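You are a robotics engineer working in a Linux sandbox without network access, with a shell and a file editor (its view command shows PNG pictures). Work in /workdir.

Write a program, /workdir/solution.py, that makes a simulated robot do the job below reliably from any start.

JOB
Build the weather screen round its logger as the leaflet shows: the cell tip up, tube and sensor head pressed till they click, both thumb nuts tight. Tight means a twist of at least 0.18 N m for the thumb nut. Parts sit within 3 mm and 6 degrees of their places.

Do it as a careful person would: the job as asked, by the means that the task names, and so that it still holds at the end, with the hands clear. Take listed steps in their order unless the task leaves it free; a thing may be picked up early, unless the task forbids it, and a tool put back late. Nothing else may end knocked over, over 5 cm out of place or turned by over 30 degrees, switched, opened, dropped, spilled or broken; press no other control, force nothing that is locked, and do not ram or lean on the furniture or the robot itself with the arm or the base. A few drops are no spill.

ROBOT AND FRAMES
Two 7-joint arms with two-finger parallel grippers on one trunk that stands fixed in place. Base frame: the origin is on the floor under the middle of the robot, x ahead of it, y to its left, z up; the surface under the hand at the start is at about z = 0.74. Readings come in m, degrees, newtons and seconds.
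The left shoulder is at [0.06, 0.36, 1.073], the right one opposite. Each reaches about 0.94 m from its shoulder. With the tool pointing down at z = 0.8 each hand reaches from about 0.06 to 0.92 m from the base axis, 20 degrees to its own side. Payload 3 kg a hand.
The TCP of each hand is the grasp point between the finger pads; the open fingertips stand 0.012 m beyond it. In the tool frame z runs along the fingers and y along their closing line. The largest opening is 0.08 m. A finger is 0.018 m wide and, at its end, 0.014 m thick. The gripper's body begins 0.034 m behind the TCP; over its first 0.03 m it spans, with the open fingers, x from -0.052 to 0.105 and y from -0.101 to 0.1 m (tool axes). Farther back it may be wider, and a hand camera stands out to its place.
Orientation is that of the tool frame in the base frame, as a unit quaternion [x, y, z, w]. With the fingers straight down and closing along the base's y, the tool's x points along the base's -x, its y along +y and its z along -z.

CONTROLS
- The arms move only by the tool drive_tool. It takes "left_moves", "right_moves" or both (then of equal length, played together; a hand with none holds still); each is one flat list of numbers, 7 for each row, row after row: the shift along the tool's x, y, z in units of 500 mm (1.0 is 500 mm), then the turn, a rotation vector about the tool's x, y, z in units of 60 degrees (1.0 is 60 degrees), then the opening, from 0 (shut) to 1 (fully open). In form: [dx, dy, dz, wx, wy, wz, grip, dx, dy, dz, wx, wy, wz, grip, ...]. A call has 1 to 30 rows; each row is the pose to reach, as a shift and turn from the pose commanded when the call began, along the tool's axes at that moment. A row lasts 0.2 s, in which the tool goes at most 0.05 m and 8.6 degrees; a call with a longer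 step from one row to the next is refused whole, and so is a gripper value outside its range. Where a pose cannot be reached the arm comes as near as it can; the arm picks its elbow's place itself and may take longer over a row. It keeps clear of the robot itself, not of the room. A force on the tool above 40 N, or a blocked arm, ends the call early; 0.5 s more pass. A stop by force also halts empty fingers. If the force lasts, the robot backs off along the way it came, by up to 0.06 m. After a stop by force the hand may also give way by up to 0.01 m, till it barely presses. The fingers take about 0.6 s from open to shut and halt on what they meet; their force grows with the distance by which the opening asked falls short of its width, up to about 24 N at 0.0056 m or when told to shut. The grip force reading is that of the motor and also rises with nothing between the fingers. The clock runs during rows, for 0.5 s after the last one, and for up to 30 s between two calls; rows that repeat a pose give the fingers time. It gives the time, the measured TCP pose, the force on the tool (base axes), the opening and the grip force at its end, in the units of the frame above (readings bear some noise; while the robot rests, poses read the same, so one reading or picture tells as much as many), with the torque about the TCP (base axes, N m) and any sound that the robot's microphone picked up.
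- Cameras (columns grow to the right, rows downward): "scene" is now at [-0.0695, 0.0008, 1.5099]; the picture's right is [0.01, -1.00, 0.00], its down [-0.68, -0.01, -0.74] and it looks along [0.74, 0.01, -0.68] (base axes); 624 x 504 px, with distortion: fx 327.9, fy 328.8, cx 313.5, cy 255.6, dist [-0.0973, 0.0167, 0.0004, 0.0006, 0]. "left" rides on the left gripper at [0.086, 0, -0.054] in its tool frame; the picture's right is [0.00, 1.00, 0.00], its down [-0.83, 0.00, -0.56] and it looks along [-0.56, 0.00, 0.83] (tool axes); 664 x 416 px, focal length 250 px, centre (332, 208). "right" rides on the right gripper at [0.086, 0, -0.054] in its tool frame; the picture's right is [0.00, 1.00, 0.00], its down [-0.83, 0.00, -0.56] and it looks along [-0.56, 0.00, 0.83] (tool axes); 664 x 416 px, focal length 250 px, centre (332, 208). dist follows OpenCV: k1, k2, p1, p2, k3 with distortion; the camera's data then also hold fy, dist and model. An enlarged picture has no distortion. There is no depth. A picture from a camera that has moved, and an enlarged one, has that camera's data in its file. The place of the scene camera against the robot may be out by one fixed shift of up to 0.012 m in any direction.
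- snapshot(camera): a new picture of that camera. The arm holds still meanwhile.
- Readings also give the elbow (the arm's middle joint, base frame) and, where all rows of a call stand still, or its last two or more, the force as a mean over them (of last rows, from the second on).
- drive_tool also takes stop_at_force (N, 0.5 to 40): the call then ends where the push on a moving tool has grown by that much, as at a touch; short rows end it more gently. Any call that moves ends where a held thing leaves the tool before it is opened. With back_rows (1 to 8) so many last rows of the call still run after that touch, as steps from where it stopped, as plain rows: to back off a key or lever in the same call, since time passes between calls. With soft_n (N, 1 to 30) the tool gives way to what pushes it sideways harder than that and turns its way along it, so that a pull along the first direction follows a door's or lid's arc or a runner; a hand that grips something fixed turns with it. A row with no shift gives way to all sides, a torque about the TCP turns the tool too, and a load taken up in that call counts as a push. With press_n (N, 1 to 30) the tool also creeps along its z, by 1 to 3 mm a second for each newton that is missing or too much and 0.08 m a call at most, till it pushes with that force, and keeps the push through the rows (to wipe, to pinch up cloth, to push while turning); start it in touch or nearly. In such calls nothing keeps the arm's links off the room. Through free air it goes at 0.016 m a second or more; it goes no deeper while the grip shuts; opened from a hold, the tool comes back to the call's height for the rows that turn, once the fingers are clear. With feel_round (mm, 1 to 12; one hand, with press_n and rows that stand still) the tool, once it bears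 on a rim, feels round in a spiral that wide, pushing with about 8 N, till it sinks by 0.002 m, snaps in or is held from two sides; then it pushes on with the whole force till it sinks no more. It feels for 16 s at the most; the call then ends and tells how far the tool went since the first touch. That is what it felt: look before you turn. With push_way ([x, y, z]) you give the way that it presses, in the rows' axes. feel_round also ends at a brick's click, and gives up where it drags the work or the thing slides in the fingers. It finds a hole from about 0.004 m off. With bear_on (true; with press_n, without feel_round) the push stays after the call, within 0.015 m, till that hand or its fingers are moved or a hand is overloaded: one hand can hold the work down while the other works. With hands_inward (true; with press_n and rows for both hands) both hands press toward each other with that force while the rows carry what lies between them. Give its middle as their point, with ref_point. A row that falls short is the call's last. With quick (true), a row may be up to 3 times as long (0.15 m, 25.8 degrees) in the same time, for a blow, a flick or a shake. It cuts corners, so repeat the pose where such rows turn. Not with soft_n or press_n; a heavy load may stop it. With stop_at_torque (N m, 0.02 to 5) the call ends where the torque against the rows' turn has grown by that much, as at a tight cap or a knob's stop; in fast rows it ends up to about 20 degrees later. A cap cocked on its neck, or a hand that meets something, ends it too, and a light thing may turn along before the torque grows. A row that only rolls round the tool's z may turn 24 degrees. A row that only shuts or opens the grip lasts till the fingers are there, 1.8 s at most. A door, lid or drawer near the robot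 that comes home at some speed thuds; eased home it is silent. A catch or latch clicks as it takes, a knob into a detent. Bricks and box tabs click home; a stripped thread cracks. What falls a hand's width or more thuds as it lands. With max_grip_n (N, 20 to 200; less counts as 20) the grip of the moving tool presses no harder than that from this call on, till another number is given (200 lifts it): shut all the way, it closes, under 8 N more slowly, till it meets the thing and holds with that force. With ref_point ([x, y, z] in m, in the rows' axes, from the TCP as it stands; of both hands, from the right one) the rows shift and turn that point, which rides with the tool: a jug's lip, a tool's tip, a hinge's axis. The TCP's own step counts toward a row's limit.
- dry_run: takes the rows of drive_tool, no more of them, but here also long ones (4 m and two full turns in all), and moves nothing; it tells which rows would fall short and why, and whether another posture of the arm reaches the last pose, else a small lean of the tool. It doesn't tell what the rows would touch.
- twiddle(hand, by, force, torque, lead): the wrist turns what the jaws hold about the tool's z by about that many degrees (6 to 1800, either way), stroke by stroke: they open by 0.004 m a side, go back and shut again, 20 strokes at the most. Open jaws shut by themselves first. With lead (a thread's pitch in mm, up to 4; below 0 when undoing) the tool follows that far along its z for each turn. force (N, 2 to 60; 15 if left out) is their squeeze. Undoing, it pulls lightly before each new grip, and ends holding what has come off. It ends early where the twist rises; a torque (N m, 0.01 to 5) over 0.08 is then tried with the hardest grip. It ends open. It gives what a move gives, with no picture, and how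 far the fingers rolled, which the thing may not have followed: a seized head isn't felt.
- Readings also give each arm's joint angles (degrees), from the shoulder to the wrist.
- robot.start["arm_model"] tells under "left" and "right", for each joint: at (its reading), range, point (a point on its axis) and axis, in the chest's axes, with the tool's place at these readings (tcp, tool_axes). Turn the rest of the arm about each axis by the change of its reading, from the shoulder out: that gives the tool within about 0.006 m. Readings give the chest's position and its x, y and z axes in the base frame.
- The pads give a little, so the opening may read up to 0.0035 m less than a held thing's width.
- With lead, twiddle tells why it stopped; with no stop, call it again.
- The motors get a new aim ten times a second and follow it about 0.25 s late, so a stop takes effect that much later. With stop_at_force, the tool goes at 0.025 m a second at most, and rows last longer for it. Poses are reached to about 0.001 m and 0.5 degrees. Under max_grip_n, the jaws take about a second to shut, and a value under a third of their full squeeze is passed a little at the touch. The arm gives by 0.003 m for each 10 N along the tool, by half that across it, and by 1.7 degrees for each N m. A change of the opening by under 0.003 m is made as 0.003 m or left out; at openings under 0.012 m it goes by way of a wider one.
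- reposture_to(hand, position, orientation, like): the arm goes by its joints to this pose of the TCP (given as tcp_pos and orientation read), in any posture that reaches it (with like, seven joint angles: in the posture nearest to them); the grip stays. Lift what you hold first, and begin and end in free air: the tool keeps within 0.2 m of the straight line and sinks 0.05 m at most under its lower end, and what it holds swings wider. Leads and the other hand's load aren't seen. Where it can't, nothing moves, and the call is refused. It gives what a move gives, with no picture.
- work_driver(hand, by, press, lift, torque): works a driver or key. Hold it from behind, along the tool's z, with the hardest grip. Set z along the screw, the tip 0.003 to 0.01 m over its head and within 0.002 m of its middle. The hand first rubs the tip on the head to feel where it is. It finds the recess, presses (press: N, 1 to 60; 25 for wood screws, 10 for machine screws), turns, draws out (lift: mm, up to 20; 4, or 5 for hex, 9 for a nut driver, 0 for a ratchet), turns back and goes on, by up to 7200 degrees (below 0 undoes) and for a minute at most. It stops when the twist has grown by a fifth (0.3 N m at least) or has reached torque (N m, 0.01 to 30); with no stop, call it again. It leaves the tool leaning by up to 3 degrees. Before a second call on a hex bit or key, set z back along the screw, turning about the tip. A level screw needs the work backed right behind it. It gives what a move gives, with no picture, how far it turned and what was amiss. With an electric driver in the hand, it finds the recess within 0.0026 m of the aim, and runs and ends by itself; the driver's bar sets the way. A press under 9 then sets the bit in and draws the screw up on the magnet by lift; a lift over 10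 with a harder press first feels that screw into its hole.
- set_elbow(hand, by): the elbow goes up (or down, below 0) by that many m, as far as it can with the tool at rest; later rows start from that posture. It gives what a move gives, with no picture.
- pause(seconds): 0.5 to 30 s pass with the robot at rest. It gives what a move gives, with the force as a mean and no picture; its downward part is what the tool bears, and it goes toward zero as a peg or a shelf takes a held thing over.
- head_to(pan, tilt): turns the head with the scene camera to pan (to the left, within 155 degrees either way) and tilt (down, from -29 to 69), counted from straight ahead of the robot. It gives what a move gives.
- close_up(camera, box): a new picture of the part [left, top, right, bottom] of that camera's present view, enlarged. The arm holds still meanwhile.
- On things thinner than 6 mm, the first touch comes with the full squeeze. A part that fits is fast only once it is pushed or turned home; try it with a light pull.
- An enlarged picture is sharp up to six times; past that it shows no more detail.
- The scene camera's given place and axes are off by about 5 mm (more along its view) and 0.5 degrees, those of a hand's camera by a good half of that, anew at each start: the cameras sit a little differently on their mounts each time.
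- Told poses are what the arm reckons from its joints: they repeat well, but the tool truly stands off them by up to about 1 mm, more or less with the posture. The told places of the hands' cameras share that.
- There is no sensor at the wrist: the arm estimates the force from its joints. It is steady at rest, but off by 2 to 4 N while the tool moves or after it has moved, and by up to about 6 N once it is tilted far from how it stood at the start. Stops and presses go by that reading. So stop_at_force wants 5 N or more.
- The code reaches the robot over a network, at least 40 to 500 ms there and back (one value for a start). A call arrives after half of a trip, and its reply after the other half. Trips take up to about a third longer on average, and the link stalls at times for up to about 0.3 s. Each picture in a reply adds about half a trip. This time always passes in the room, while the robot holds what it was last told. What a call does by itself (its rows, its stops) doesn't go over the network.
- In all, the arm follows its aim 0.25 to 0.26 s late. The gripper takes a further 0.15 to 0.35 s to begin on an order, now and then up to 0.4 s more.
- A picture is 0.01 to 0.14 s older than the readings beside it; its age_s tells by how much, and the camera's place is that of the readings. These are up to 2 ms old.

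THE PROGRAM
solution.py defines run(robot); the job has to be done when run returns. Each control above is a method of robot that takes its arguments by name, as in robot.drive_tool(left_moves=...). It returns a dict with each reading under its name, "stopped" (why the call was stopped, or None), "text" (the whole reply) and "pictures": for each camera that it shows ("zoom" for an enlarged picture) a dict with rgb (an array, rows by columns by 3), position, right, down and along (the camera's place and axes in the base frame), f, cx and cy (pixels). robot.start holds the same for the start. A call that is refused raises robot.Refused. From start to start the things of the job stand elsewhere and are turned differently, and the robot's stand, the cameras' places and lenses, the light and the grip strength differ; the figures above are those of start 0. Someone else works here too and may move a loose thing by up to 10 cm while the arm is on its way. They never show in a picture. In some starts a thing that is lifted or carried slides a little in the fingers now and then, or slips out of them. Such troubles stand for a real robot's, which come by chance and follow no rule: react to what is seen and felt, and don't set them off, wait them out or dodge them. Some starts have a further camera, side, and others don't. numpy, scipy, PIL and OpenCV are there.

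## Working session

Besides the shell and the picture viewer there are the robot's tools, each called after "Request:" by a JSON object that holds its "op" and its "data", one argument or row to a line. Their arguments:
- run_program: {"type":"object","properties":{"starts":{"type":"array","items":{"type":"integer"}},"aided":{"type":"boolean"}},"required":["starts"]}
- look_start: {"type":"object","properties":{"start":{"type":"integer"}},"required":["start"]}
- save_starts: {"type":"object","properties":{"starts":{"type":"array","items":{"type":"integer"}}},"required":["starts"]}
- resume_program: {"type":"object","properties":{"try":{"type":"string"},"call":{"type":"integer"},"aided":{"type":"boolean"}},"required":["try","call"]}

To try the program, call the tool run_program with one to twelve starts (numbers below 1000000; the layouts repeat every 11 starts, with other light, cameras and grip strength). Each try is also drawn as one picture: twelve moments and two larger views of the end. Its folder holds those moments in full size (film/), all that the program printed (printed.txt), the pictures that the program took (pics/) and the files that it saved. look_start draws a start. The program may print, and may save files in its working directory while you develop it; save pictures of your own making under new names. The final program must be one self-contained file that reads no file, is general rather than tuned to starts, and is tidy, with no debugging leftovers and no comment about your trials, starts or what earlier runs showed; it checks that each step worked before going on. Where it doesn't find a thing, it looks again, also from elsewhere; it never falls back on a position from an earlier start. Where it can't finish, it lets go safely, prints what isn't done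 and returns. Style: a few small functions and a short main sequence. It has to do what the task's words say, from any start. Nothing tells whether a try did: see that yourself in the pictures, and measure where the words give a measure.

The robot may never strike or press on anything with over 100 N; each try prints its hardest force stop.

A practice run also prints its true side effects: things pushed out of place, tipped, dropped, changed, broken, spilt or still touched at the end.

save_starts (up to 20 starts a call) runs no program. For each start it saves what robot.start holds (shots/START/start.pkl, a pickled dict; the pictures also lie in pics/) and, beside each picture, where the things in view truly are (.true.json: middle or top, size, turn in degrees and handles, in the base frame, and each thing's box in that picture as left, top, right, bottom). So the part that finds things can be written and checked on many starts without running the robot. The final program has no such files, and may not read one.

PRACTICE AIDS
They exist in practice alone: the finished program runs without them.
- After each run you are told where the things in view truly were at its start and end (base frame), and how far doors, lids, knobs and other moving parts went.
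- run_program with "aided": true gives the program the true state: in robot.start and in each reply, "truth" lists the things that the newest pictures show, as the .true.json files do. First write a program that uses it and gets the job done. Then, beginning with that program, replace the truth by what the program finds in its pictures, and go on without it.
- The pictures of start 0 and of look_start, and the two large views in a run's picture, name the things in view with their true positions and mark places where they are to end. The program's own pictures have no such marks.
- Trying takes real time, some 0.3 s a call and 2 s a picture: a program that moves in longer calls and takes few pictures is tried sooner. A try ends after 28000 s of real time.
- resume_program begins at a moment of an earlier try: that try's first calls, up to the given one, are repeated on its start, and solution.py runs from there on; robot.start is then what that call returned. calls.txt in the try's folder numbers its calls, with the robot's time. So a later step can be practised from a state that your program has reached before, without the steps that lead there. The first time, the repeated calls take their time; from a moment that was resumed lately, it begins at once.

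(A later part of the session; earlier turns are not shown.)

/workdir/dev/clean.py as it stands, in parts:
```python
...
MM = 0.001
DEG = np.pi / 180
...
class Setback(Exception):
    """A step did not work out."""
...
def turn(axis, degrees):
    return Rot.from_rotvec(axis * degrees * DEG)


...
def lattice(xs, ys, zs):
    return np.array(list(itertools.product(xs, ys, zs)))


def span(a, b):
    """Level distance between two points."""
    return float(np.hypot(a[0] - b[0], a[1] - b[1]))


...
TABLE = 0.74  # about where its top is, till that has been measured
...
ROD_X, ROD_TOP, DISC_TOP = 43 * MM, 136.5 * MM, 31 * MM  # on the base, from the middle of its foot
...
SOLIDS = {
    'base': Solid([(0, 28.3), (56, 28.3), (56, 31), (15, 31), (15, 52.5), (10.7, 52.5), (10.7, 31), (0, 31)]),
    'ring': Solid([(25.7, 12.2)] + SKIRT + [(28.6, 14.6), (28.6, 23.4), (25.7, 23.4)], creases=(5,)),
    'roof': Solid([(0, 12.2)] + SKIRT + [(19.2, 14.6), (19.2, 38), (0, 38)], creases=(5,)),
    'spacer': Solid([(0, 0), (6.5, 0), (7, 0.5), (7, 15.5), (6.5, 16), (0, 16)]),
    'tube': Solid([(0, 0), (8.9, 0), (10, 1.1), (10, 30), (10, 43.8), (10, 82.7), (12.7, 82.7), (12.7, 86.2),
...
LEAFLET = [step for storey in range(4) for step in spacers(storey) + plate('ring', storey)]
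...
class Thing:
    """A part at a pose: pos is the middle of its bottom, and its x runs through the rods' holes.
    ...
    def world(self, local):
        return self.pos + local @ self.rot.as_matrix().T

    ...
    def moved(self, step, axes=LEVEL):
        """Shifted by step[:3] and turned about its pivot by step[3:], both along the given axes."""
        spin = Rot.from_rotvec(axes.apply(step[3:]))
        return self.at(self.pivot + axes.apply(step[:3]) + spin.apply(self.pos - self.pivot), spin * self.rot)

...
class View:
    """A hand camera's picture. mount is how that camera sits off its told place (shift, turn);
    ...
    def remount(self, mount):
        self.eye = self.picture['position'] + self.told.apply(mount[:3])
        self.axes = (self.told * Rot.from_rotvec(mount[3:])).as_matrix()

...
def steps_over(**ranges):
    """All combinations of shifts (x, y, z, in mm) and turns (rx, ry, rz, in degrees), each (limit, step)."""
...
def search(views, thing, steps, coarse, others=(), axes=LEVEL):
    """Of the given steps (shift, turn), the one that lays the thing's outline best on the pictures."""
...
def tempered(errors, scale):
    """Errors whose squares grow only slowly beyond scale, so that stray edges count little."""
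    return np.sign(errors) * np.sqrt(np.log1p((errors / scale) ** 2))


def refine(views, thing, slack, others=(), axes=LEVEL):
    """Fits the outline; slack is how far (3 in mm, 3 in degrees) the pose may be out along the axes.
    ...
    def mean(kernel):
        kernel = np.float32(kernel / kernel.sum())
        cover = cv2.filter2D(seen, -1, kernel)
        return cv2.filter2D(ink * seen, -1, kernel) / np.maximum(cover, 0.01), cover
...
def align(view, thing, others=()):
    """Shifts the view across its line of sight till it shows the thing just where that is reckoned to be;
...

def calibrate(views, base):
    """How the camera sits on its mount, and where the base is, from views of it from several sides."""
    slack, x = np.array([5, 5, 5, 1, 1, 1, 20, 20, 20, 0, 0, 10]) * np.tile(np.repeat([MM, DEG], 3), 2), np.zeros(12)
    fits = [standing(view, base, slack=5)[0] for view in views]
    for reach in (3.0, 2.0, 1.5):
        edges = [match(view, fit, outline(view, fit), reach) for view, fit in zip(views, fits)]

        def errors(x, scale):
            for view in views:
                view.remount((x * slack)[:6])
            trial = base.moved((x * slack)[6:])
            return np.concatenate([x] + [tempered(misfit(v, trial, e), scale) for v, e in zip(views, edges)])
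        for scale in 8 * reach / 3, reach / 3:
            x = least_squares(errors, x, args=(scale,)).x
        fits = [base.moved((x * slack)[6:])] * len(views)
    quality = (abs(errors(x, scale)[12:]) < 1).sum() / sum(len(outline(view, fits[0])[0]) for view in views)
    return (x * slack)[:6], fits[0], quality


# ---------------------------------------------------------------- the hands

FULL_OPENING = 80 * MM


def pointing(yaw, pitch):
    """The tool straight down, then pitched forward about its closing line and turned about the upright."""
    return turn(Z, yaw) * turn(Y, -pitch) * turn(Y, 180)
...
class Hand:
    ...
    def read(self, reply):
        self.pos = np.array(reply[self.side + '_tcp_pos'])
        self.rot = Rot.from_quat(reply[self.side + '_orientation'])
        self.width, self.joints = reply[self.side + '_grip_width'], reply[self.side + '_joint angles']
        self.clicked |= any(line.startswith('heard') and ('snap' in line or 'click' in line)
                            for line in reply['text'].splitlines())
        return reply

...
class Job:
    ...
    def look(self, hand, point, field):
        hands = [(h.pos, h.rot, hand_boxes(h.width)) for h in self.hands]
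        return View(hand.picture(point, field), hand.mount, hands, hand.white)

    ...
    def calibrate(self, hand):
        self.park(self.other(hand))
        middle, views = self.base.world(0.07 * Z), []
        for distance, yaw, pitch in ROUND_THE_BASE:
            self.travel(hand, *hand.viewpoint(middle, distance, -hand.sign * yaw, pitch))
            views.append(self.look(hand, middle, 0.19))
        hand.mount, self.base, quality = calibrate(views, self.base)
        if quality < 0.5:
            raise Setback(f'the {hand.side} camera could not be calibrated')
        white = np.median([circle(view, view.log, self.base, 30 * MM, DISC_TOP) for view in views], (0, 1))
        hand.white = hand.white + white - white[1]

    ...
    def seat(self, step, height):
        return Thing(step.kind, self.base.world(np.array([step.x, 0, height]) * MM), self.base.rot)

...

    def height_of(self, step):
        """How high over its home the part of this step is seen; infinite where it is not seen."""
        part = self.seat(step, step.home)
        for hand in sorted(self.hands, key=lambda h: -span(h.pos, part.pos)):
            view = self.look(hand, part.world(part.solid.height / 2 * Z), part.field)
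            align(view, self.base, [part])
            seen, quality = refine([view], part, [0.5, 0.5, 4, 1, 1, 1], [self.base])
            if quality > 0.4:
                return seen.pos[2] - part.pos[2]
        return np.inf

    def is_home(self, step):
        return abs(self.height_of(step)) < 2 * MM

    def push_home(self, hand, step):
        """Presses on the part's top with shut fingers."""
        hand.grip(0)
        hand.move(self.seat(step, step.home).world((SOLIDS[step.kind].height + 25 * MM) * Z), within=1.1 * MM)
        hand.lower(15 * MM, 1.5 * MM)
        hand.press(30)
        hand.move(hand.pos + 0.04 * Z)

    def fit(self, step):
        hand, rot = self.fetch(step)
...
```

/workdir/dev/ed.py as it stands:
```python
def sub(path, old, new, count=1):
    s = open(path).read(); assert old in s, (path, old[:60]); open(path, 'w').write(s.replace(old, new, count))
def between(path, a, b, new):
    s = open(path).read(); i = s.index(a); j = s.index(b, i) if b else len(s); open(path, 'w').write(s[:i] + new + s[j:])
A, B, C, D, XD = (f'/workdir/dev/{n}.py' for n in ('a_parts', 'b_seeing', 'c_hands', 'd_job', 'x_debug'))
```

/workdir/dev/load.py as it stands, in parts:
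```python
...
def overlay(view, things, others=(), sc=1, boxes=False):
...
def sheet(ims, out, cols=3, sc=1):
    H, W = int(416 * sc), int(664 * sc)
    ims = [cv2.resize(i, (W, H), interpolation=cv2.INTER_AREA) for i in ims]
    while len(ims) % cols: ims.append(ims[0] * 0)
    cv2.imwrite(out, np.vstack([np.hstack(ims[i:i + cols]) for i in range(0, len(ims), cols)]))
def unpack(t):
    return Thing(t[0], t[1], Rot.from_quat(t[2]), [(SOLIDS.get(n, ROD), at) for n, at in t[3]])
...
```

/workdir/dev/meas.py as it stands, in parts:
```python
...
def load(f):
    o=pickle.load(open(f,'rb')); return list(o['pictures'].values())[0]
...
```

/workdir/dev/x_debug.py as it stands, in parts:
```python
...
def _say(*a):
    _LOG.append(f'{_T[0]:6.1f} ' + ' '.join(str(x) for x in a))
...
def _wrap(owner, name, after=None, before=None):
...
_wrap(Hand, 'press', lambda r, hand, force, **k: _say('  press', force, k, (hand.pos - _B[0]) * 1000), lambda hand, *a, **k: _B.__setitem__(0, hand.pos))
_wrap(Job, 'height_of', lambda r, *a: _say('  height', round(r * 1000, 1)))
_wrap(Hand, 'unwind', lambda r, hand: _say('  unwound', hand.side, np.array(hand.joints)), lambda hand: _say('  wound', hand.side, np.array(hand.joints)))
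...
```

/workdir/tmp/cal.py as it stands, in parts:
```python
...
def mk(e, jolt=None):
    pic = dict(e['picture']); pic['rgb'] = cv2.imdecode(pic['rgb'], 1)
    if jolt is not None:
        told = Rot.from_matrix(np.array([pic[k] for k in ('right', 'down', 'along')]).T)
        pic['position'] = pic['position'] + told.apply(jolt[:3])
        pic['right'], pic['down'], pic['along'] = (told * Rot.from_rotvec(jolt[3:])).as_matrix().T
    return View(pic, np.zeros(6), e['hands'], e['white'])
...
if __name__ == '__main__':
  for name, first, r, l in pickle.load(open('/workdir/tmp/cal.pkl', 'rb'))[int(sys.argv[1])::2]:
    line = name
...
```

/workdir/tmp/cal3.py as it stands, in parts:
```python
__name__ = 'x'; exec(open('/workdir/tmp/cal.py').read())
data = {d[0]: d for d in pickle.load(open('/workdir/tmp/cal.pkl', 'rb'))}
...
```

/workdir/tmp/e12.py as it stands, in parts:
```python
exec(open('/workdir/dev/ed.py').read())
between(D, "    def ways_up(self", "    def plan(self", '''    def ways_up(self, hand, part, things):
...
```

```bash
cd /workdir && cat > tmp/cal4.py <<'EOF'
__name__ = 'x'; exec(open('/workdir/tmp/cal.py').read())
def sighting(view, base):
    base = search([view], base, steps_over(x=(16, 1), y=(16, 1), rz=(1, 1)), 1, axes=view.frame)
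    base, _ = refine([view], base, [3, 3, 5, 1, 1, 1], axes=view.frame)
    return refine([view], base, [3, 3, 3, 1, 1, 2])
def calibrate4(views, base, fits, prior):
    slack = np.array([(2.5, 2.5, 3.5, 0.4, 0.4, 0.4), (20, 20, 20, 0, 0, 10)]) * np.repeat([MM, DEG], 3)
    marks = lattice([ROD_X, -ROD_X], [0], [DISC_TOP, ROD_TOP])
    seen = [(fit.world(marks) - view.eye) @ view.axes for view, (fit, _) in zip(views, fits)]
    def errors(x):
        mount, step = x.reshape(2, 6) * slack
        trial, rows = base.moved(step), [x]
        for view, points in zip(views, seen):
            view.remount(mount)
            rows += list(((trial.world(marks) - view.eye) @ view.axes - points) / (np.array([1.2, 1.2, 2.4]) * MM))
        return np.concatenate(rows + [prior * tempered(trial.pos[2:] - TABLE, 1.5 * MM)])
    r = least_squares(errors, np.zeros(12)); mount, step = r.x.reshape(2, 6) * slack
    for v in views: v.remount(np.zeros(6))
    return mount, base.moved(step), np.sqrt(np.mean(r.fun[12:] ** 2))
res = []
for name, first, r, l in pickle.load(open('/workdir/tmp/cal.pkl', 'rb')):
    base = unpack(first); row = []
    for es in r, l:
        views = [mk(e) for e in es]; fits = [sighting(v, base) for v in views]
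        (m0, b0, e0), (m, b, e) = (calibrate4(views, base, fits, p) for p in (0, 2))
        mo, bo, qo = calibrate(views, base); base = b
        row.append([min(q for _, q in fits), e, bo.pos[2] * 1000 - 740, b0.pos[2] * 1000 - 740, b.pos[2] * 1000 - 740, *(b.pos - bo.pos)[:2] * 1000, b.yaw - bo.yaw, *m[:3] * 1000, *m[3:] / DEG, *(m - mo)[:3] * 1000, *(m - mo)[3:] / DEG])
    res += row
    if name in ('59', '98', '104', '57'): print(name, *np.round(row, 2).tolist(), sep='\n  ')
np.set_printoptions(precision=2); res = np.array(res)
print('qmin err zold z0 z dx dy dyaw | mount | mount - old')
for f in np.mean, np.std, np.min, np.max: print(f(res, 0))
EOF
python tmp/cal4.py
```

```text
57
  [0.73, 0.22, 1.2, 2.19, 0.52, -0.07, 0.12, 0.14, -1.42, -1.2, 6.53, 0.26, -0.02, 0.18, 0.1, -0.92, 0.1, -0.07, 0.0, -0.14]
  [0.73, 0.24, 0.83, 0.79, 0.17, 0.11, -0.22, 0.12, 0.57, -1.42, -3.24, -0.11, -0.13, 0.03, -0.66, -0.37, -0.18, 0.03, 0.11, -0.16]
59
  [0.74, 0.28, -0.34, -0.35, -0.07, -0.09, 0.18, 0.21, -2.03, 2.04, 2.38, -0.27, -0.09, 0.04, -0.08, 0.22, -1.3, -0.0, 0.04, -0.09]
  [0.76, 0.62, 0.48, 2.0, 0.46, 0.17, -0.15, 0.01, 2.14, -0.56, -1.43, -0.06, 0.05, -0.2, 0.18, -1.2, -0.94, -0.21, -0.02, 0.07]
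104
  [0.73, 0.26, -0.05, -0.31, -0.07, 0.1, 0.03, -0.03, 2.64, 2.55, 3.35, -0.38, 0.24, -0.15, -0.1, 0.11, -0.9, 0.01, 0.01, 0.08]
  [0.73, 0.5, -0.03, -1.35, -0.3, 0.28, 0.64, 1.35, 0.46, 1.4, -1.58, 0.05, -0.22, 0.35, -2.75, -0.43, -0.21, -0.08, 0.59, -0.84]
98
  [0.75, 0.56, -2.73, -0.92, -0.2, 0.09, -0.11, -0.1, -1.43, 1.04, -4.86, -0.06, 0.03, -0.12, 0.47, 0.62, -2.09, -0.21, -0.11, 0.14]
  [0.73, 0.26, 0.3, -0.27, -0.06, 0.04, -0.21, 0.16, 2.93, 1.05, -1.54, -0.36, 0.26, 0.01, -0.11, -0.12, -0.65, 0.01, 0.0, -0.05]
qmin err zold z0 z dx dy dyaw | mount | mount - old
[ 0.73  0.27  0.5   0.36  0.08  0.04  0.01  0.05 -0.11 -0.37 -1.96 -0.08 -0.   -0.01  0.02 -0.34 -0.3  -0.01  0.   -0.01]
[0.03 0.08 0.57 0.67 0.15 0.09 0.2  0.2  1.4  1.49 3.01 0.18 0.13 0.12 0.5  0.54 0.44 0.08 0.1  0.14]
[ 0.67  0.16 -2.73 -1.35 -0.3  -0.12 -0.56 -0.36 -3.6  -4.5  -8.99 -0.43 -0.34 -0.34 -2.75 -2.11 -2.09 -0.27 -0.22 -0.84]
[0.8  0.62 1.66 2.19 0.52 0.28 0.64 1.35 2.93 2.59 6.53 0.33 0.38 0.35 1.18 0.99 0.6  0.17 0.59 0.34]
```

```bash
cd /workdir && cat > tmp/e.py <<'EOF'
exec(open('/workdir/dev/ed.py').read())
between(B, "def calibrate(views, base):", None, '''def calibrate(views, base):
    """How the camera sits on its mount, and where the base is, from views of it from several sides."""
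    slack = np.array([(2.5, 2.5, 3.5, 0.4, 0.4, 0.4), (20, 20, 20, 0, 0, 10)]) * np.repeat([MM, DEG], 3)
    rod_ends, sights = lattice([ROD_X, -ROD_X], [0], [DISC_TOP, ROD_TOP]), []
    for view in views:
        seen = search([view], base, steps_over(x=(16, 1), y=(16, 1), rz=(1, 1)), 1, axes=view.frame)
        for _ in range(3):
            seen, quality = refine([view], seen, [3, 3, 5, 1, 1, 1], axes=view.frame)
        if quality > 0.5:
            sights.append((view, (seen.world(rod_ends) - view.eye) @ view.axes))
    if len(sights) < len(views) - 1:
        raise Setback('a camera could not be calibrated')

    def errors(x):
        mount, step = x.reshape(2, 6) * slack
        trial = base.moved(step)
        rows = [x, tempered(trial.pos[2:] - TABLE, 1.5 * MM)]
        for view, points in sights:
            view.remount(mount)
            rows.extend(((trial.world(rod_ends) - view.eye) @ view.axes - points) / MM / [1.2, 1.2, 2.4])
        return np.concatenate(rows)
    mount, step = least_squares(errors, np.zeros(12)).x.reshape(2, 6) * slack
    return mount, base.moved(step)


''')
sub(D, """        hand.mount, self.base, quality = calibrate(views, self.base)
        if quality < 0.5:
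            raise Setback(f'the {hand.side} camera could not be calibrated')
""", """        hand.mount, self.base = calibrate(views, self.base)
""")
between(D, "    def height_of(self, step):", "    def push_home", '''    def is_home(self, step):
        """Whether a camera sees the part of this step at its height."""
        part = self.seat(step, step.home)
        for hand in sorted(self.hands, key=lambda h: -span(h.pos, part.pos)):
            view = self.look(hand, part.middle, part.field)
            align(view, self.base, [part])
            seen, quality = refine([view], part, [0.5, 0.5, 4, 1, 1, 1], [self.base])
            if quality > 0.4 and abs(seen.pos[2] - part.pos[2]) < 2 * MM:
                return True
        return False

''')
sub(XD, """_wrap(Job, 'height_of', lambda r, *a: _say('  height', round(r * 1000, 1)))""", """_wrap(Job, 'is_home', lambda r, job, step: _say('  height', round((_FITS[-1]['thing'][1][2] - job.seat(step, step.home).pos[2]) * 1000, 1), r))""")
EOF
python tmp/e.py; cat > tmp/t15.py <<'EOF'
exec(open('/workdir/dev/load.py').read())
d = '/workdir/runs/046_start98/pics/'; names = sorted(f for f in os.listdir(d) if f.endswith('zoom.png'))
def V(n, m=np.zeros(6)):
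    pic = json.load(open(d + n[:-3] + 'json')); pic['position'] = np.array(pic['position']); pic['rgb'] = cv2.imread(d + n)[..., ::-1]; return View(pic, m)
base = Thing('base', [0.745, -0.015, 0.735], turn(Z, -91))
mr, base = calibrate([V(n) for n in names[1:6]], base); print(mr * 1000, base.pos * 1000, base.yaw)
ml, base = calibrate([V(n) for n in names[8:13]], base); print(ml * 1000, base.pos * 1000, base.yaw)
for s in LEAFLET[:11]: base.pieces.append((SOLIDS[s.kind], np.array([s.x, 0, s.home]) * MM))
s = LEAFLET[11]; part = Thing('ring', base.world(np.array([0, 0, s.home]) * MM), base.rot); ims = []
old = np.array([-1.9, 0.4, -2.8, 2.7, 2.6, -4.5]) * MM
for m in old, mr:
    v = V('348_zoom.png', m); e = v.eye; ok = align(v, base, [part]); seen, q = refine([v], part, [0.5, 0.5, 4, 1, 1, 1], [base]); print('home', ok, (v.eye - e) * 1000, q, (seen.pos - part.pos) * 1000)
    ims.append(overlay(v, [base, seen]))
    for others in [], [part]:
        views = [V('356_zoom.png', m), V('357_zoom.png', ml)]
        b = search(views, base, steps_over(x=(16, 1), y=(16, 1)), 1, others); b, q = refine(views, b, [3, 3, 0, 0, 0, 0], others)
        print(' locate', len(others), (b.pos - base.pos) * 1000, round(q, 2), [(align(v, b, others), round(refine([v], b, [1, 1, .2, 0, 0, 0], others, v.frame)[1], 2)) for v in views])
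    ims += [overlay(v, [b], [part]) for v in views]
sheet(ims, '/workdir/tmp/a.png', 3, 0.7)
EOF
python tmp/t15.py; python - <<'EOF'
import numpy as np, difflib
A = [[l.split() for l in open(f'/workdir/runs/{r}_start93/calls.txt')] for r in ('046', '048')]
for op in difflib.SequenceMatcher(None, *[[x[3] for x in a] for a in A], autojunk=False).get_opcodes():
    if op[0] != 'equal': print(op, end=' ')
EOF
grep -E "STEP" runs/048_start93/log.txt | awk '{printf "%s:%s ", $3, $10}'
```

```text
[-1.5  0.9 -4.9 -1.4  0.9 -2.1] [743.7 -20.4 739.8] -91.73155194414149
[ 3.1  1.4 -1.7 -5.8  3.2  0.9] [742.4 -18.9 740.2] -91.74533291371597
home True [-1.2  1.4  2. ] 0.7665615141955836 [-0.1  0.6 -0.8]
 locate 0 [-0.1 -0.1  0. ] 0.25 [(np.False_, np.float64(0.31)), (np.False_, np.float64(0.35))]
 locate 1 [-0.2  0.1  0. ] 0.45 [(np.True_, np.float64(0.59)), (np.True_, np.float64(0.63))]
home True [-1.8  0.6  0.5] 0.8201892744479495 [-0.2  0.4 -0. ]
 locate 0 [ 0.3 -0.2  0. ] 0.26 [(np.True_, np.float64(0.36)), (np.False_, np.float64(0.33))]
 locate 1 [ 0.1 -0.2  0. ] 0.47 [(np.True_, np.float64(0.67)), (np.True_, np.float64(0.61))]
('insert', 122, 122, 122, 129) ('delete', 161, 234, 168, 168) ('insert', 312, 312, 246, 248) ('insert', 315, 315, 251, 311) ('insert', 419, 419, 415, 417) ('insert', 441, 441, 439, 442) ('delete', 454, 455, 455, 455) ('insert', 480, 480, 480, 481) 0:41 1:63 2:82 3:102 4:129 5:148 6:168 7:188 8:207 9:227 10:247 11:266 12:287 13:310 14:329 15:349 16:367 17:385 18:404 19:426 20:447 21:472 
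```

View /workdir/tmp/a.png

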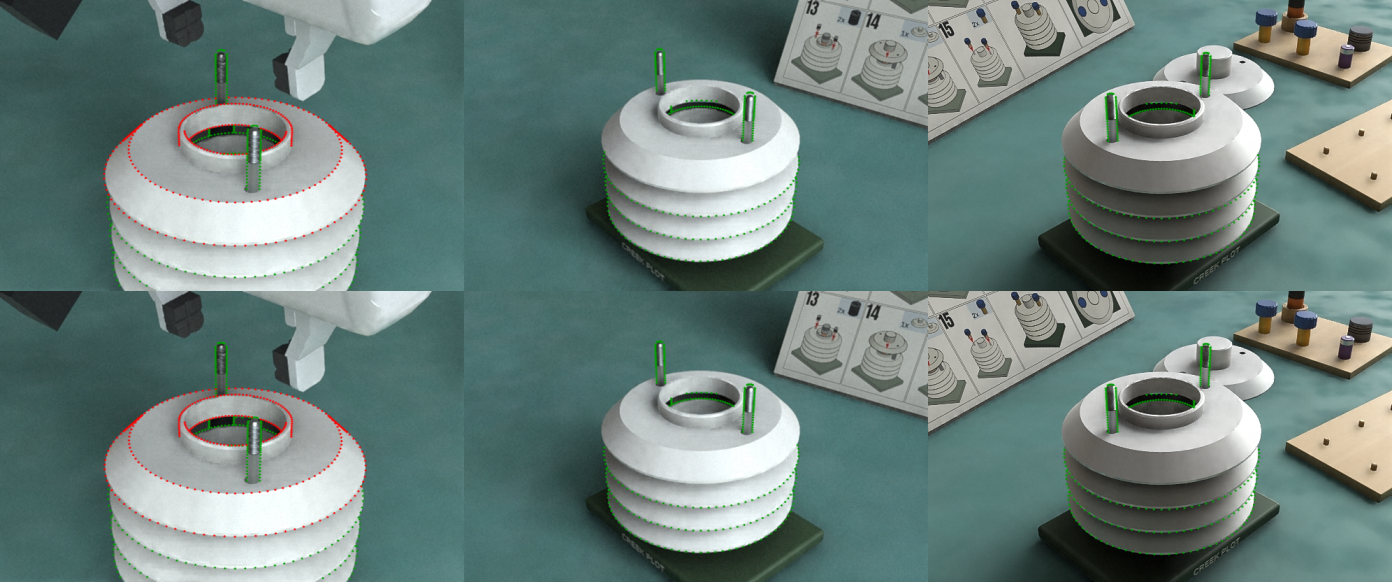

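```bash
cd /workdir/dev; cat build.sh; cat ed.py; cat d_job.py
```

```text
cd /workdir; cat dev/a_parts.py dev/b_seeing.py dev/c_hands.py dev/d_job.py > dev/clean.py
if [ "$1" = clean ]; then cp dev/clean.py solution.py; else cat dev/clean.py dev/x_debug.py $1 > solution.py; fi
python -c "import solution" && wc -l dev/clean.py
def sub(path, old, new, count=1):
    s = open(path).read(); assert old in s, (path, old[:60]); open(path, 'w').write(s.replace(old, new, count))
def between(path, a, b, new):
    s = open(path).read(); i = s.index(a); j = s.index(b, i) if b else len(s); open(path, 'w').write(s[:i] + new + s[j:])
A, B, C, D, XD = (f'/workdir/dev/{n}.py' for n in ('a_parts', 'b_seeing', 'c_hands', 'd_job', 'x_debug'))
# ---------------------------------------------------------------- the job

# Spots of the table that a hand looks at, y toward its own side, in the order in which it tries them.
SPOTS = [(0.66, 0.3), (0.87, 0.3), (0.76, 0.0), (0.6, 0.05), (0.9, 0.1), (0.58, 0.45), (0.86, 0.5)]
# Views of the base for calibration: distance, yaw toward the other side, pitch.
ROUND_THE_BASE = [(0.38, 46, 22), (0.23, 70, 5), (0.23, 60, 35), (0.23, -20, 35), (0.25, -20, 5)]
ATTEMPTS = 5


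class Job:
    """The two hands and what is known of the table."""

    def __init__(self, robot):
        self.robot, self.hands = robot, [Hand(robot, 'right'), Hand(robot, 'left')]
        self.troubles = Setback, robot.Refused, ValueError, cv2.error
        self.base = Thing('base', TABLE * Z)
        self.loose = []  # the parts that have been seen and are not yet on the base
        self.boards = np.zeros((0, 3))  # points on their tops
        self.missed = set()  # the kinds of which a part may have fallen over
        self.snags = []  # in the present step: what the fingers met, and what turned out to be no part

    @property
    def table(self):
        return self.base.pos[2]

    def other(self, hand):
        return self.hands[hand is self.hands[0]]

    def look(self, hand, point, field):
        hands = [(h.pos, h.rot, hand_boxes(h.width)) for h in self.hands]
        return View(hand.picture(point, field), hand.mount, hands, hand.white)

    def travel(self, hand, pos, rot, opening=FULL_OPENING):
        hanging = max(25, GRIPS[hand.held.kind].height if hand.held else 0) * MM
        try:
            hand.travel(pos, rot, self.table + self.base.top + hanging + 20 * MM, opening)
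        except Blocked:
            self.snags.append([hand.wrist(pos, rot)])
            raise

    def park(self, hand):
        self.travel(hand, np.array([0.55, 0.35 * hand.sign, self.table + 0.28]), pointing(0, 0))

    def watch(self, hand, beside=0):
        """Brings the hand to where it sees the top of the rods, across the other hand's heading."""
        yaw = -hand.sign * np.clip(46 - hand.sign * beside, 32, 80)
        self.travel(hand, *hand.viewpoint(self.base.world(ROD_TOP * Z), 0.4, yaw, 22, 9))
        if hand.wound:
            hand.unwind()

    def view_of(self, hand, spot):
        point = np.array([spot[0], spot[1] * hand.sign, self.table])
        yaw = heading(point - hand.shoulder)
        self.travel(hand, *hand.viewpoint(point, 0.37, yaw, -10 if span(point, hand.shoulder) < 0.83 else 0))
        return self.look(hand, point, 0.3)

    def find_base(self):
        for spot, hand in itertools.product(sorted(SPOTS, key=lambda spot: spot[1]), self.hands):
            self.park(self.other(hand))
            view = self.view_of(hand, spot)
            fits = [standing(view, self.base.at(place, LEVEL), slack=5) for place in blobs(view, 'base', self.table)]
            base, quality = best(fits)
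            if quality > 0.45:
                self.base = base
                return
        raise Setback('the base was not found')

    def calibrate(self, hand):
        self.park(self.other(hand))
        middle, views = self.base.world(0.07 * Z), []
        for distance, yaw, pitch in ROUND_THE_BASE:
            self.travel(hand, *hand.viewpoint(middle, distance, -hand.sign * yaw, pitch))
            views.append(self.look(hand, middle, 0.19))
        hand.mount, self.base = calibrate(views, self.base)
        white = np.median([circle(view, view.log, self.base, 30 * MM, DISC_TOP) for view in views], (0, 1))
        hand.white = hand.white + white - white[1]

    def survey(self, hand, spot):
        """Looks at a spot of the table and brings what is known of it up to date."""
        view = self.view_of(hand, spot)
        self.loose = [t for t in self.loose if not view.shows(t.middle + t.solid.radius * round_z(4)).all()]
        self.boards = np.concatenate([self.boards[~view.shows(self.boards)], boards_in(view, self.table)])
        found = [fit for kind in GRIPS for fit in parts_in(view, kind, self.table, [self.base])]
        found += [fit for kind in sorted(self.missed) for fit in fallen_in(view, kind, self.table, [self.base])]
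        for thing, _ in sorted(found, key=lambda fit: -fit[1]):
            if not any(thing.overlaps(known) for known in self.loose + [self.base]):
                self.loose.append(thing)

    # ------------------------------------------------------------ taking a part

    def obstacles(self, things, near):
        """Points on the things, the boards and the snags round a place, and under what overhangs."""
        points = np.concatenate([thing.surface for thing in things] + [self.boards] + self.snags)
        points = np.concatenate([points, points - 35 * MM * Z])
        points = points[(points[:, 2] > self.table) & (np.hypot(*(points - near).T[:2]) < 0.35)]
        return np.concatenate([points, [near - Z]])

    def strain(self, hand, rot, pos, opening, points, ample=8 * MM):
        """How awkward that pose is for the hand; infinite where it cannot be had."""
        reach, askew = min(hand.spare_reach(pos + up * Z, rot) for up in (0, 0.06)), heading(-rot.apply(X))
        room = hand.clearance(pos, rot, opening, points, self.table) if reach > 2 * MM and abs(askew) < 95 else 0
        if room < 2 * MM:
            return np.inf
        return 3 * max(0, 1 - reach / 0.02) ** 2 + 5 * max(0, 1 - room / ample) ** 2 + (askew / 50) ** 2

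    def grasp(self, hand, rot, part, points):
        """The cost, the TCP's place and the opening to take the part, if need be with the edges of the pads."""
        pos, opening = part.grasp(rot)
        pos[2] = max(pos[2], self.table + FINGERTIPS)
        for shift in 0, 5, -5:
            shifted = pos + shift * MM * np.cross(rot.apply(Y), Z)
            cost = self.strain(hand, rot, shifted, opening, points, 14 * MM)
            if cost < np.inf:
                return cost + abs(shift), shifted, opening
        return np.inf, pos, opening

    def ways_on(self, hand, part, step, points):
        """Ways to take a standing part and put it on, as (cost, orientation at the part, at the base).
        Its holes tell how a plate has to be turned; other parts go on best square to the rods' line."""
        grip, yaws = GRIPS[part.kind], np.arange(-88, 89, 8)
        pos, opening = self.seat(step, step.leave + grip.height).pos, (grip.width + grip.leave) * MM
        stack = self.base.surface[self.base.surface[:, 2] > pos[2] - 0.06]
        slant = LEVEL if part.plumb else Rot.from_rotvec(np.cross(Z, part.axis))
        for pitch in range(10, 41, 5):
            here = [slant * pointing(yaw, pitch) for yaw in yaws]
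            there = [pointing(yaw, pitch) for yaw in half_turn(yaws + self.base.yaw - (part.yaw if part.wide else 90))]
            first = [self.grasp(hand, rot, part, points)[0] for rot in here]
            second = [self.strain(hand, rot, pos, opening, stack, 6 * MM) for rot in there]
            for i in range(len(yaws)):
                j = i if part.wide else np.argmin(second + (yaws / 15) ** 2)
                yield first[i] + second[j] + ((pitch - 15) / 20) ** 2, here[i], there[j]

    def ways_up(self, hand, part, points):
        """Ways to take a fallen part, best those from which the hand can pitch it farthest toward upright.
        A short one that is hemmed in may be taken askew or by its ends."""
        asides = (0, 12, -12, 24, -24, 90, 78, 102) if part.solid.height < 0.04 else (0,)
        for aside, back, pitch in itertools.product(asides, (0, 180), range(-42, 23, 8)):
            rot = pointing(heading(part.axis) + aside + back, pitch)
            gain = max((pointing(0, last) * rot.inv()).apply(part.axis)[2] for last in (25, -42))
            askew = abs(np.sin(2 * np.arcsin(0.999 * rot.apply(Y) @ part.axis)))
            yield self.grasp(hand, rot, part, points)[0] - 30 * gain + 15 * askew, rot, None

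    def plan(self, part, step):
        """The hand for this part and how it is turned at the part and at the base, or None."""
        if any(span(part.middle, snag[0]) < 8 * MM for snag in self.snags):
            return None
        points = self.obstacles([t for t in self.loose + [self.base] if t is not part], part.pos)
        for hand in sorted(self.hands, key=lambda h: span(h.shoulder, part.pos)):
            ways = self.ways_on(hand, part, step, points) if part.upright else self.ways_up(hand, part, points)
            cost, here, there = min(ways, key=lambda way: way[0])
            if cost < np.inf:
                return hand, here, there

    def choose(self, step):
        """A part for this step that can be taken, a fallen one first; looks round if none is known."""
        for spot, hand in [(None, None)] + list(itertools.product(SPOTS, self.hands)):
            if spot:
                self.missed.add(step.kind)
                self.watch(self.other(hand))
                self.survey(hand, spot)
            for part in sorted(self.loose, key=lambda t: (t.plumb, span(t.pos, self.base.pos))):
                plan = part.kind == step.kind and self.plan(part, step)
                if plan:
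                    return part, *plan
        self.snags.clear()
        raise Setback(f'no {step.kind} was found within reach')

    def approach(self, step):
        """Brings a hand to just over a part, and looks again till that stays where it was seen."""
        for _ in range(8):
            part, hand, here, there = self.choose(step)
            if part.upright:
                self.watch(self.other(hand), heading(-there.apply(X)))
            else:
                self.park(self.other(hand))
            if hand.wound:
                self.watch(hand)
            pos, opening = part.grasp(here)
            self.travel(hand, np.r_[pos[:2], part.extent(Z)[1] + 24 * MM], here, opening)
            self.loose.remove(part)
            others = self.loose + [self.base]
            seen, quality = resting(self.look(hand, part.middle, part.field), part, others)
            cost, pos, _ = self.grasp(hand, here, seen, self.obstacles(others, pos))
            swing, spin = np.linalg.norm(seen.axis - part.axis) / DEG, abs(half_turn(seen.yaw - part.yaw))
            turned = max(swing, spin) > 4 if part.wide else swing > 11
            if quality < 0.5:
                self.snags.append([part.middle])
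                self.survey(hand, part.pos[:2] * [1, hand.sign])
            elif turned or span(seen.pivot, part.pivot) > 7 * MM or cost == np.inf:
                self.loose.append(seen)
            else:
                return hand, seen, pos, there
        raise Setback(f'the {step.kind} did not stay where it was seen')

    def take(self, hand, part, pos):
        """Grips the part with the TCP at that place, and lifts it."""
        hand.move(np.r_[pos[:2], hand.pos[2] - 4 * MM], within=1.1 * MM)
        way, opening = hand.pos[2] - pos[2], hand.opening
        if hand.lower(way if part.upright else way + 4 * MM, 3 * MM) < way - 3 * MM:
            tips = lattice([0], [opening / 2 + 7 * MM, -opening / 2 - 7 * MM], [14 * MM])
            self.snags.append(hand.pos + hand.rot.apply(tips))
            raise Setback(f'the fingers met something on the way down to the {part.kind}')
        hand.grip(0)
        widths = np.array([GRIPS[part.kind].width * MM] + [part.solid.height - MM] * (not part.upright))
        if abs(hand.width - widths).min() > 3 * MM:
            hand.grip(opening)
            raise Setback(f'the fingers did not close on the {part.kind}')
        hand.part, hand.source = part, (hand.pos, hand.rot)
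        hand.drive(hand.pos + 0.03 * Z, step=8 * MM, rest=0)

    def set_down(self, hand, pos, rot):
        self.travel(hand, pos + 15 * MM * Z, rot)
        hand.lower(18 * MM, 1.5 * MM)
        self.let_go(hand)

    def ways_down(self, hand, place):
        """Ways to let the held part go over that place, best those in which it is low and well short of tipping."""
        points, opening = self.obstacles(self.loose + [self.base], place), hand.width + 10 * MM
        for rot in itertools.starmap(pointing, itertools.product(range(-90, 91, 30), range(-70, 56, 5))):
            part = hand.held.at(rot.apply(hand.held.pos), rot * hand.held.rot)
            lean, hanging = np.arccos(0.9999 * part.axis[2]) / part.solid.tipping, -part.extent(Z)[0]
            pos = place + max(hanging, hand_depth(rot, opening) + 5 * MM) * Z
            cost = self.strain(hand, rot, pos, opening, points) - 40 * span(pos, self.base.pos)
            cost += 100 * max(0, -hand.sign * hand.wrist(pos, rot)[1])
            yield cost + 40 * lean ** 2 + (pos[2] - place[2] - hanging) / MM + 6 * abs(part.axis[1]), pos, rot

    def stand_up(self, hand):
        """Turns the held part as near to upright as the hand can, and lets it settle on the bare table."""
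        places = sorted(bare_places(self.view_of(hand, (0.64, 0.15)), self.table), key=lambda p: span(p, hand.shoulder))
        ways = [way for place in places[:30:3] for way in self.ways_down(hand, place) if way[0] < np.inf]
        if not ways:
            raise Setback('there is no room on the table')
        _, pos, rot = min(ways, key=lambda way: way[0])
        self.missed.add(hand.held.kind)
        self.set_down(hand, pos, rot)
        self.survey(hand, pos[:2] * [1, hand.sign])

    def fetch(self, step):
        """Takes a part for this step, after standing it up if need be; gives the hand and its way at the base."""
        for _ in range(6):
            hand, part, pos, there = self.approach(step)
            self.take(hand, part, pos)
            if part.upright:
                return hand, there
            self.stand_up(hand)
        raise Setback(f'the {step.kind} would not stand')

    # ------------------------------------------------------------ putting it on

    def seat(self, step, height):
        return Thing(step.kind, self.base.world(np.array([step.x, 0, height]) * MM), self.base.rot)

    def holding_at(self, hand, goal, rot):
        """The pose of the tool, near that orientation, in which the held part is at the goal."""
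        part = rot * hand.held.rot
        rot = Rot.from_rotvec(np.cross(part.apply(Z), goal.axis)) * rot
        if goal.wide:
            rot = turn(Z, half_turn(goal.yaw - heading((rot * hand.held.rot).apply(X)))) * rot
        return goal.pos - rot.apply(hand.held.pos), rot

    def anchor(self, views, places, part):
        """Corrects the views by the base, and finely by its posts at these places; two also give its turn."""
        posts = self.base.posts(*places)
        if not any([align(view, self.base, [part]) for view in views]):
            raise Setback('the base is not where it was')
        for view in views:
            align(view, posts, [self.base, part])
        if len(places) > 1:
            self.base.rot = refine(views, posts, [1, 1, 0.2, 0, 0, 1], [self.base, part])[0].rot

    def sight(self, hand, step):
        """Measures the part in the fingers, and then with both cameras where it is against what it goes onto."""
        part = hand.part
        foot = part.world(0.2 * part.solid.height * Z)
        views = [self.look(h, foot, part.field) for h in (hand, self.other(hand))]
        part, quality = in_fingers(views[0], part, hand.rot, [self.base])
        if quality < 0.5:
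            raise Setback(f'the {part.kind} does not sit right in the fingers')
        offset = part.pos - views[0].eye
        self.anchor(views, RODS if part.wide else [step.x], part)
        hand.part = triangulate(views, part.at(views[0].eye + offset, part.rot), [self.base])

    def line_up(self, hand, step, rot):
        """Brings the held part to just over the place where it goes on."""
        height = ROD_TOP / MM + 12
        self.travel(hand, *self.holding_at(hand, self.seat(step, height), rot))
        for _ in range(5):
            self.sight(hand, step)
            pos, rot = self.holding_at(hand, self.seat(step, height), hand.rot)
            if np.linalg.norm(pos - hand.pos) < 2.5 * MM and (rot * hand.rot.inv()).magnitude() < 3 * DEG:
                return hand.move(*self.holding_at(hand, self.seat(step, step.mouth + 4), rot), within=1.1 * MM)
            hand.move(pos, rot, within=1.2 * MM)
        raise Setback(f'the {step.kind} could not be lined up')

    def short_of(self, hand, height):
        return hand.part.pos[2] - self.table - height * MM

    def sink(self, hand, height, pace, within, feel):
        """Lowers the held part to that height, in mm; where it meets something, it may feel round for the way."""
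        if self.short_of(hand, height) > 0:
            hand.lower(self.short_of(hand, height), pace * MM, force=11)
        if feel and self.short_of(hand, height) > within * MM:
            hand.press(10, feel_round=3)
        return self.short_of(hand, height) < within * MM

    def insert(self, hand, step, rot):
        """Puts the held part onto its rod or into its socket; after a miss it lifts it and looks again."""
        for attempt in range(4):
            self.line_up(hand, step, rot)
            if self.sink(hand, step.mouth - 5, 1.5, 1.5, attempt) and self.sink(hand, step.leave, 3, 6, attempt):
                return
            hand.move(hand.pos + (15 * MM - self.short_of(hand, step.mouth)) * Z)
        raise Setback(f'the {step.kind} did not go on')

    def let_go(self, hand):
        grip, above = GRIPS[hand.held.kind], hand.pos + 0.04 * Z
        hand.grip(max(hand.width, grip.width * MM) + grip.leave * MM)
        hand.move(above, within=5 * MM)

    def is_home(self, step):
        """Whether a camera sees the part of this step at its height."""
        part = self.seat(step, step.home)
        for hand in sorted(self.hands, key=lambda h: -span(h.pos, part.pos)):
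            view = self.look(hand, part.middle, part.field)
            align(view, self.base, [part])
            seen, quality = refine([view], part, [0.5, 0.5, 4, 1, 1, 1], [self.base])
            if quality > 0.4 and abs(seen.pos[2] - part.pos[2]) < 2 * MM:
                return True
        return False

    def push_home(self, hand, step):
        """Presses on the part's top with shut fingers."""
        hand.grip(0)
        hand.move(self.seat(step, step.home).world((SOLIDS[step.kind].height + 25 * MM) * Z), within=1.1 * MM)
        hand.lower(15 * MM, 1.5 * MM)
        hand.press(30)
        hand.move(hand.pos + 0.04 * Z)

    def fit(self, step):
        hand, rot = self.fetch(step)
        hand.clicked = step.kind not in CLICKING
        self.insert(hand, step, rot)
        if not hand.clicked:
            hand.press(28)
        self.let_go(hand)
        if not hand.clicked:
            self.push_home(hand, step)
        if not hand.clicked:
            raise Setback(f'the {step.kind} did not click')

    def locate(self):
        """Measures the base anew with both cameras, in case it has been pushed or moved."""
        for hand in self.hands:
            self.watch(hand)
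        base = self.base
        for field, limit, step in (0.2, 16, 1), (0.4, 120, 4), (0.2, 6, 1):
            views = [self.look(hand, base.world(0.08 * Z), field) for hand in self.hands]
            base = search(views, base, steps_over(x=(limit, step), y=(limit, step)), step)
            base, _ = refine(views, base, [3, 3, 0, 0, 0, 0])
            if step == 1 and all([align(view, base) for view in views]):
                rods = search(views, base.posts(*RODS), steps_over(rz=(30, 1)), 1, [base])
                self.base = base.at(base.pos, refine(views, rods, [1, 1, 0.2, 0, 0, 2], [base])[0].rot)
                return
        raise Setback('the base is not where it was')

    def tighten(self, step):
        """Turns the nut down, centring the fingers on it now and then, till it takes the full twist."""
        nut = self.seat(step, (step.home + step.mouth) / 2)
        self.base.pieces = [(s, at) for s, at in self.base.pieces if s is not nut.solid or at[0] * step.x < 0]
        hand = min(self.hands, key=lambda h: span(h.shoulder, nut.pos))
        self.watch(self.other(hand))
        rot = pointing(heading(nut.pos - hand.shoulder), 0)
        self.travel(hand, nut.world(63 * MM * Z), rot, 40 * MM)
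        nut = search([self.look(hand, nut.pivot, nut.field)], nut, steps_over(z=(4, 1)), 1, [self.base])
        for _ in range(9):
            nut, _ = refine([self.look(hand, nut.pivot, nut.field)], nut, [3, 3, 2, 0, 0, 0], [self.base])
            hand.move(nut.grasp(rot)[0], rot, within=1.1 * MM)
            if hand.screw(480):
                hand.move(hand.pos + 0.04 * Z)
                return self.locate()
            nut.pos[2] -= 480 / 360 * LEAD * MM
        raise Setback('the nut did not get tight')

    # ------------------------------------------------------------ when a step goes wrong

    def stand_clear(self):
        """Takes both hands away from the work, the farther one first. What one holds is put back,
        or else on the bare table."""
        for hand in sorted(self.hands, key=lambda h: -span(h.pos, self.base.pos)):
            with contextlib.suppress(*self.troubles):
                if hand.held:
                    self.set_down(hand, *hand.source)
            with contextlib.suppress(*self.troubles):
                if hand.held:
                    self.stand_up(hand)
                self.park(hand)

    def recover(self):
        self.stand_clear()
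        self.locate()
        for hand in self.hands:
            for spot in SPOTS[:2]:
                self.survey(hand, spot)
            self.watch(hand)

    def persist(self, task):
        """Tries a task till it works; it is told whether it has been tried before."""
        for attempt in range(ATTEMPTS - 1):
            with contextlib.suppress(*self.troubles):
                return task(again=attempt > 0)
        task(again=True)

    def get_ready(self, again):
        """Finds the base, calibrates each camera on it and finds the parts."""
        if again:
            self.stand_clear()
        self.find_base()
        for hand in self.hands:
            self.calibrate(hand)
            for spot in SPOTS[:2]:
                self.survey(hand, spot)

    def do(self, action, step, again):
        """Does a step and sees that its part is home. After a setback it looks round first."""
        if again:
            self.missed.add(step.kind)
            self.recover()
        if not again or step in TIGHT_NUTS or not self.is_home(step):
            action(step)
            if not self.is_home(step):
                raise Setback(f'the {step.kind} is not home')
        self.base.pieces.append((SOLIDS[step.kind], np.array([step.x, 0, step.home]) * MM))
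        self.snags.clear()


def run(robot):
    job = Job(robot)
    to_do = [(job.fit, step) for step in LEAFLET] + [(job.tighten, step) for step in TIGHT_NUTS]
    try:
        job.persist(job.get_ready)
        while to_do:
            job.persist(partial(job.do, *to_do[0]))
            del to_do[0]
        print('The weather screen is built.')
    except job.troubles as trouble:
        print(f'Stopped: {trouble}. Not done:', ', '.join(f'{action.__name__} {step.kind}' for action, step in to_do))
    job.stand_clear()
```

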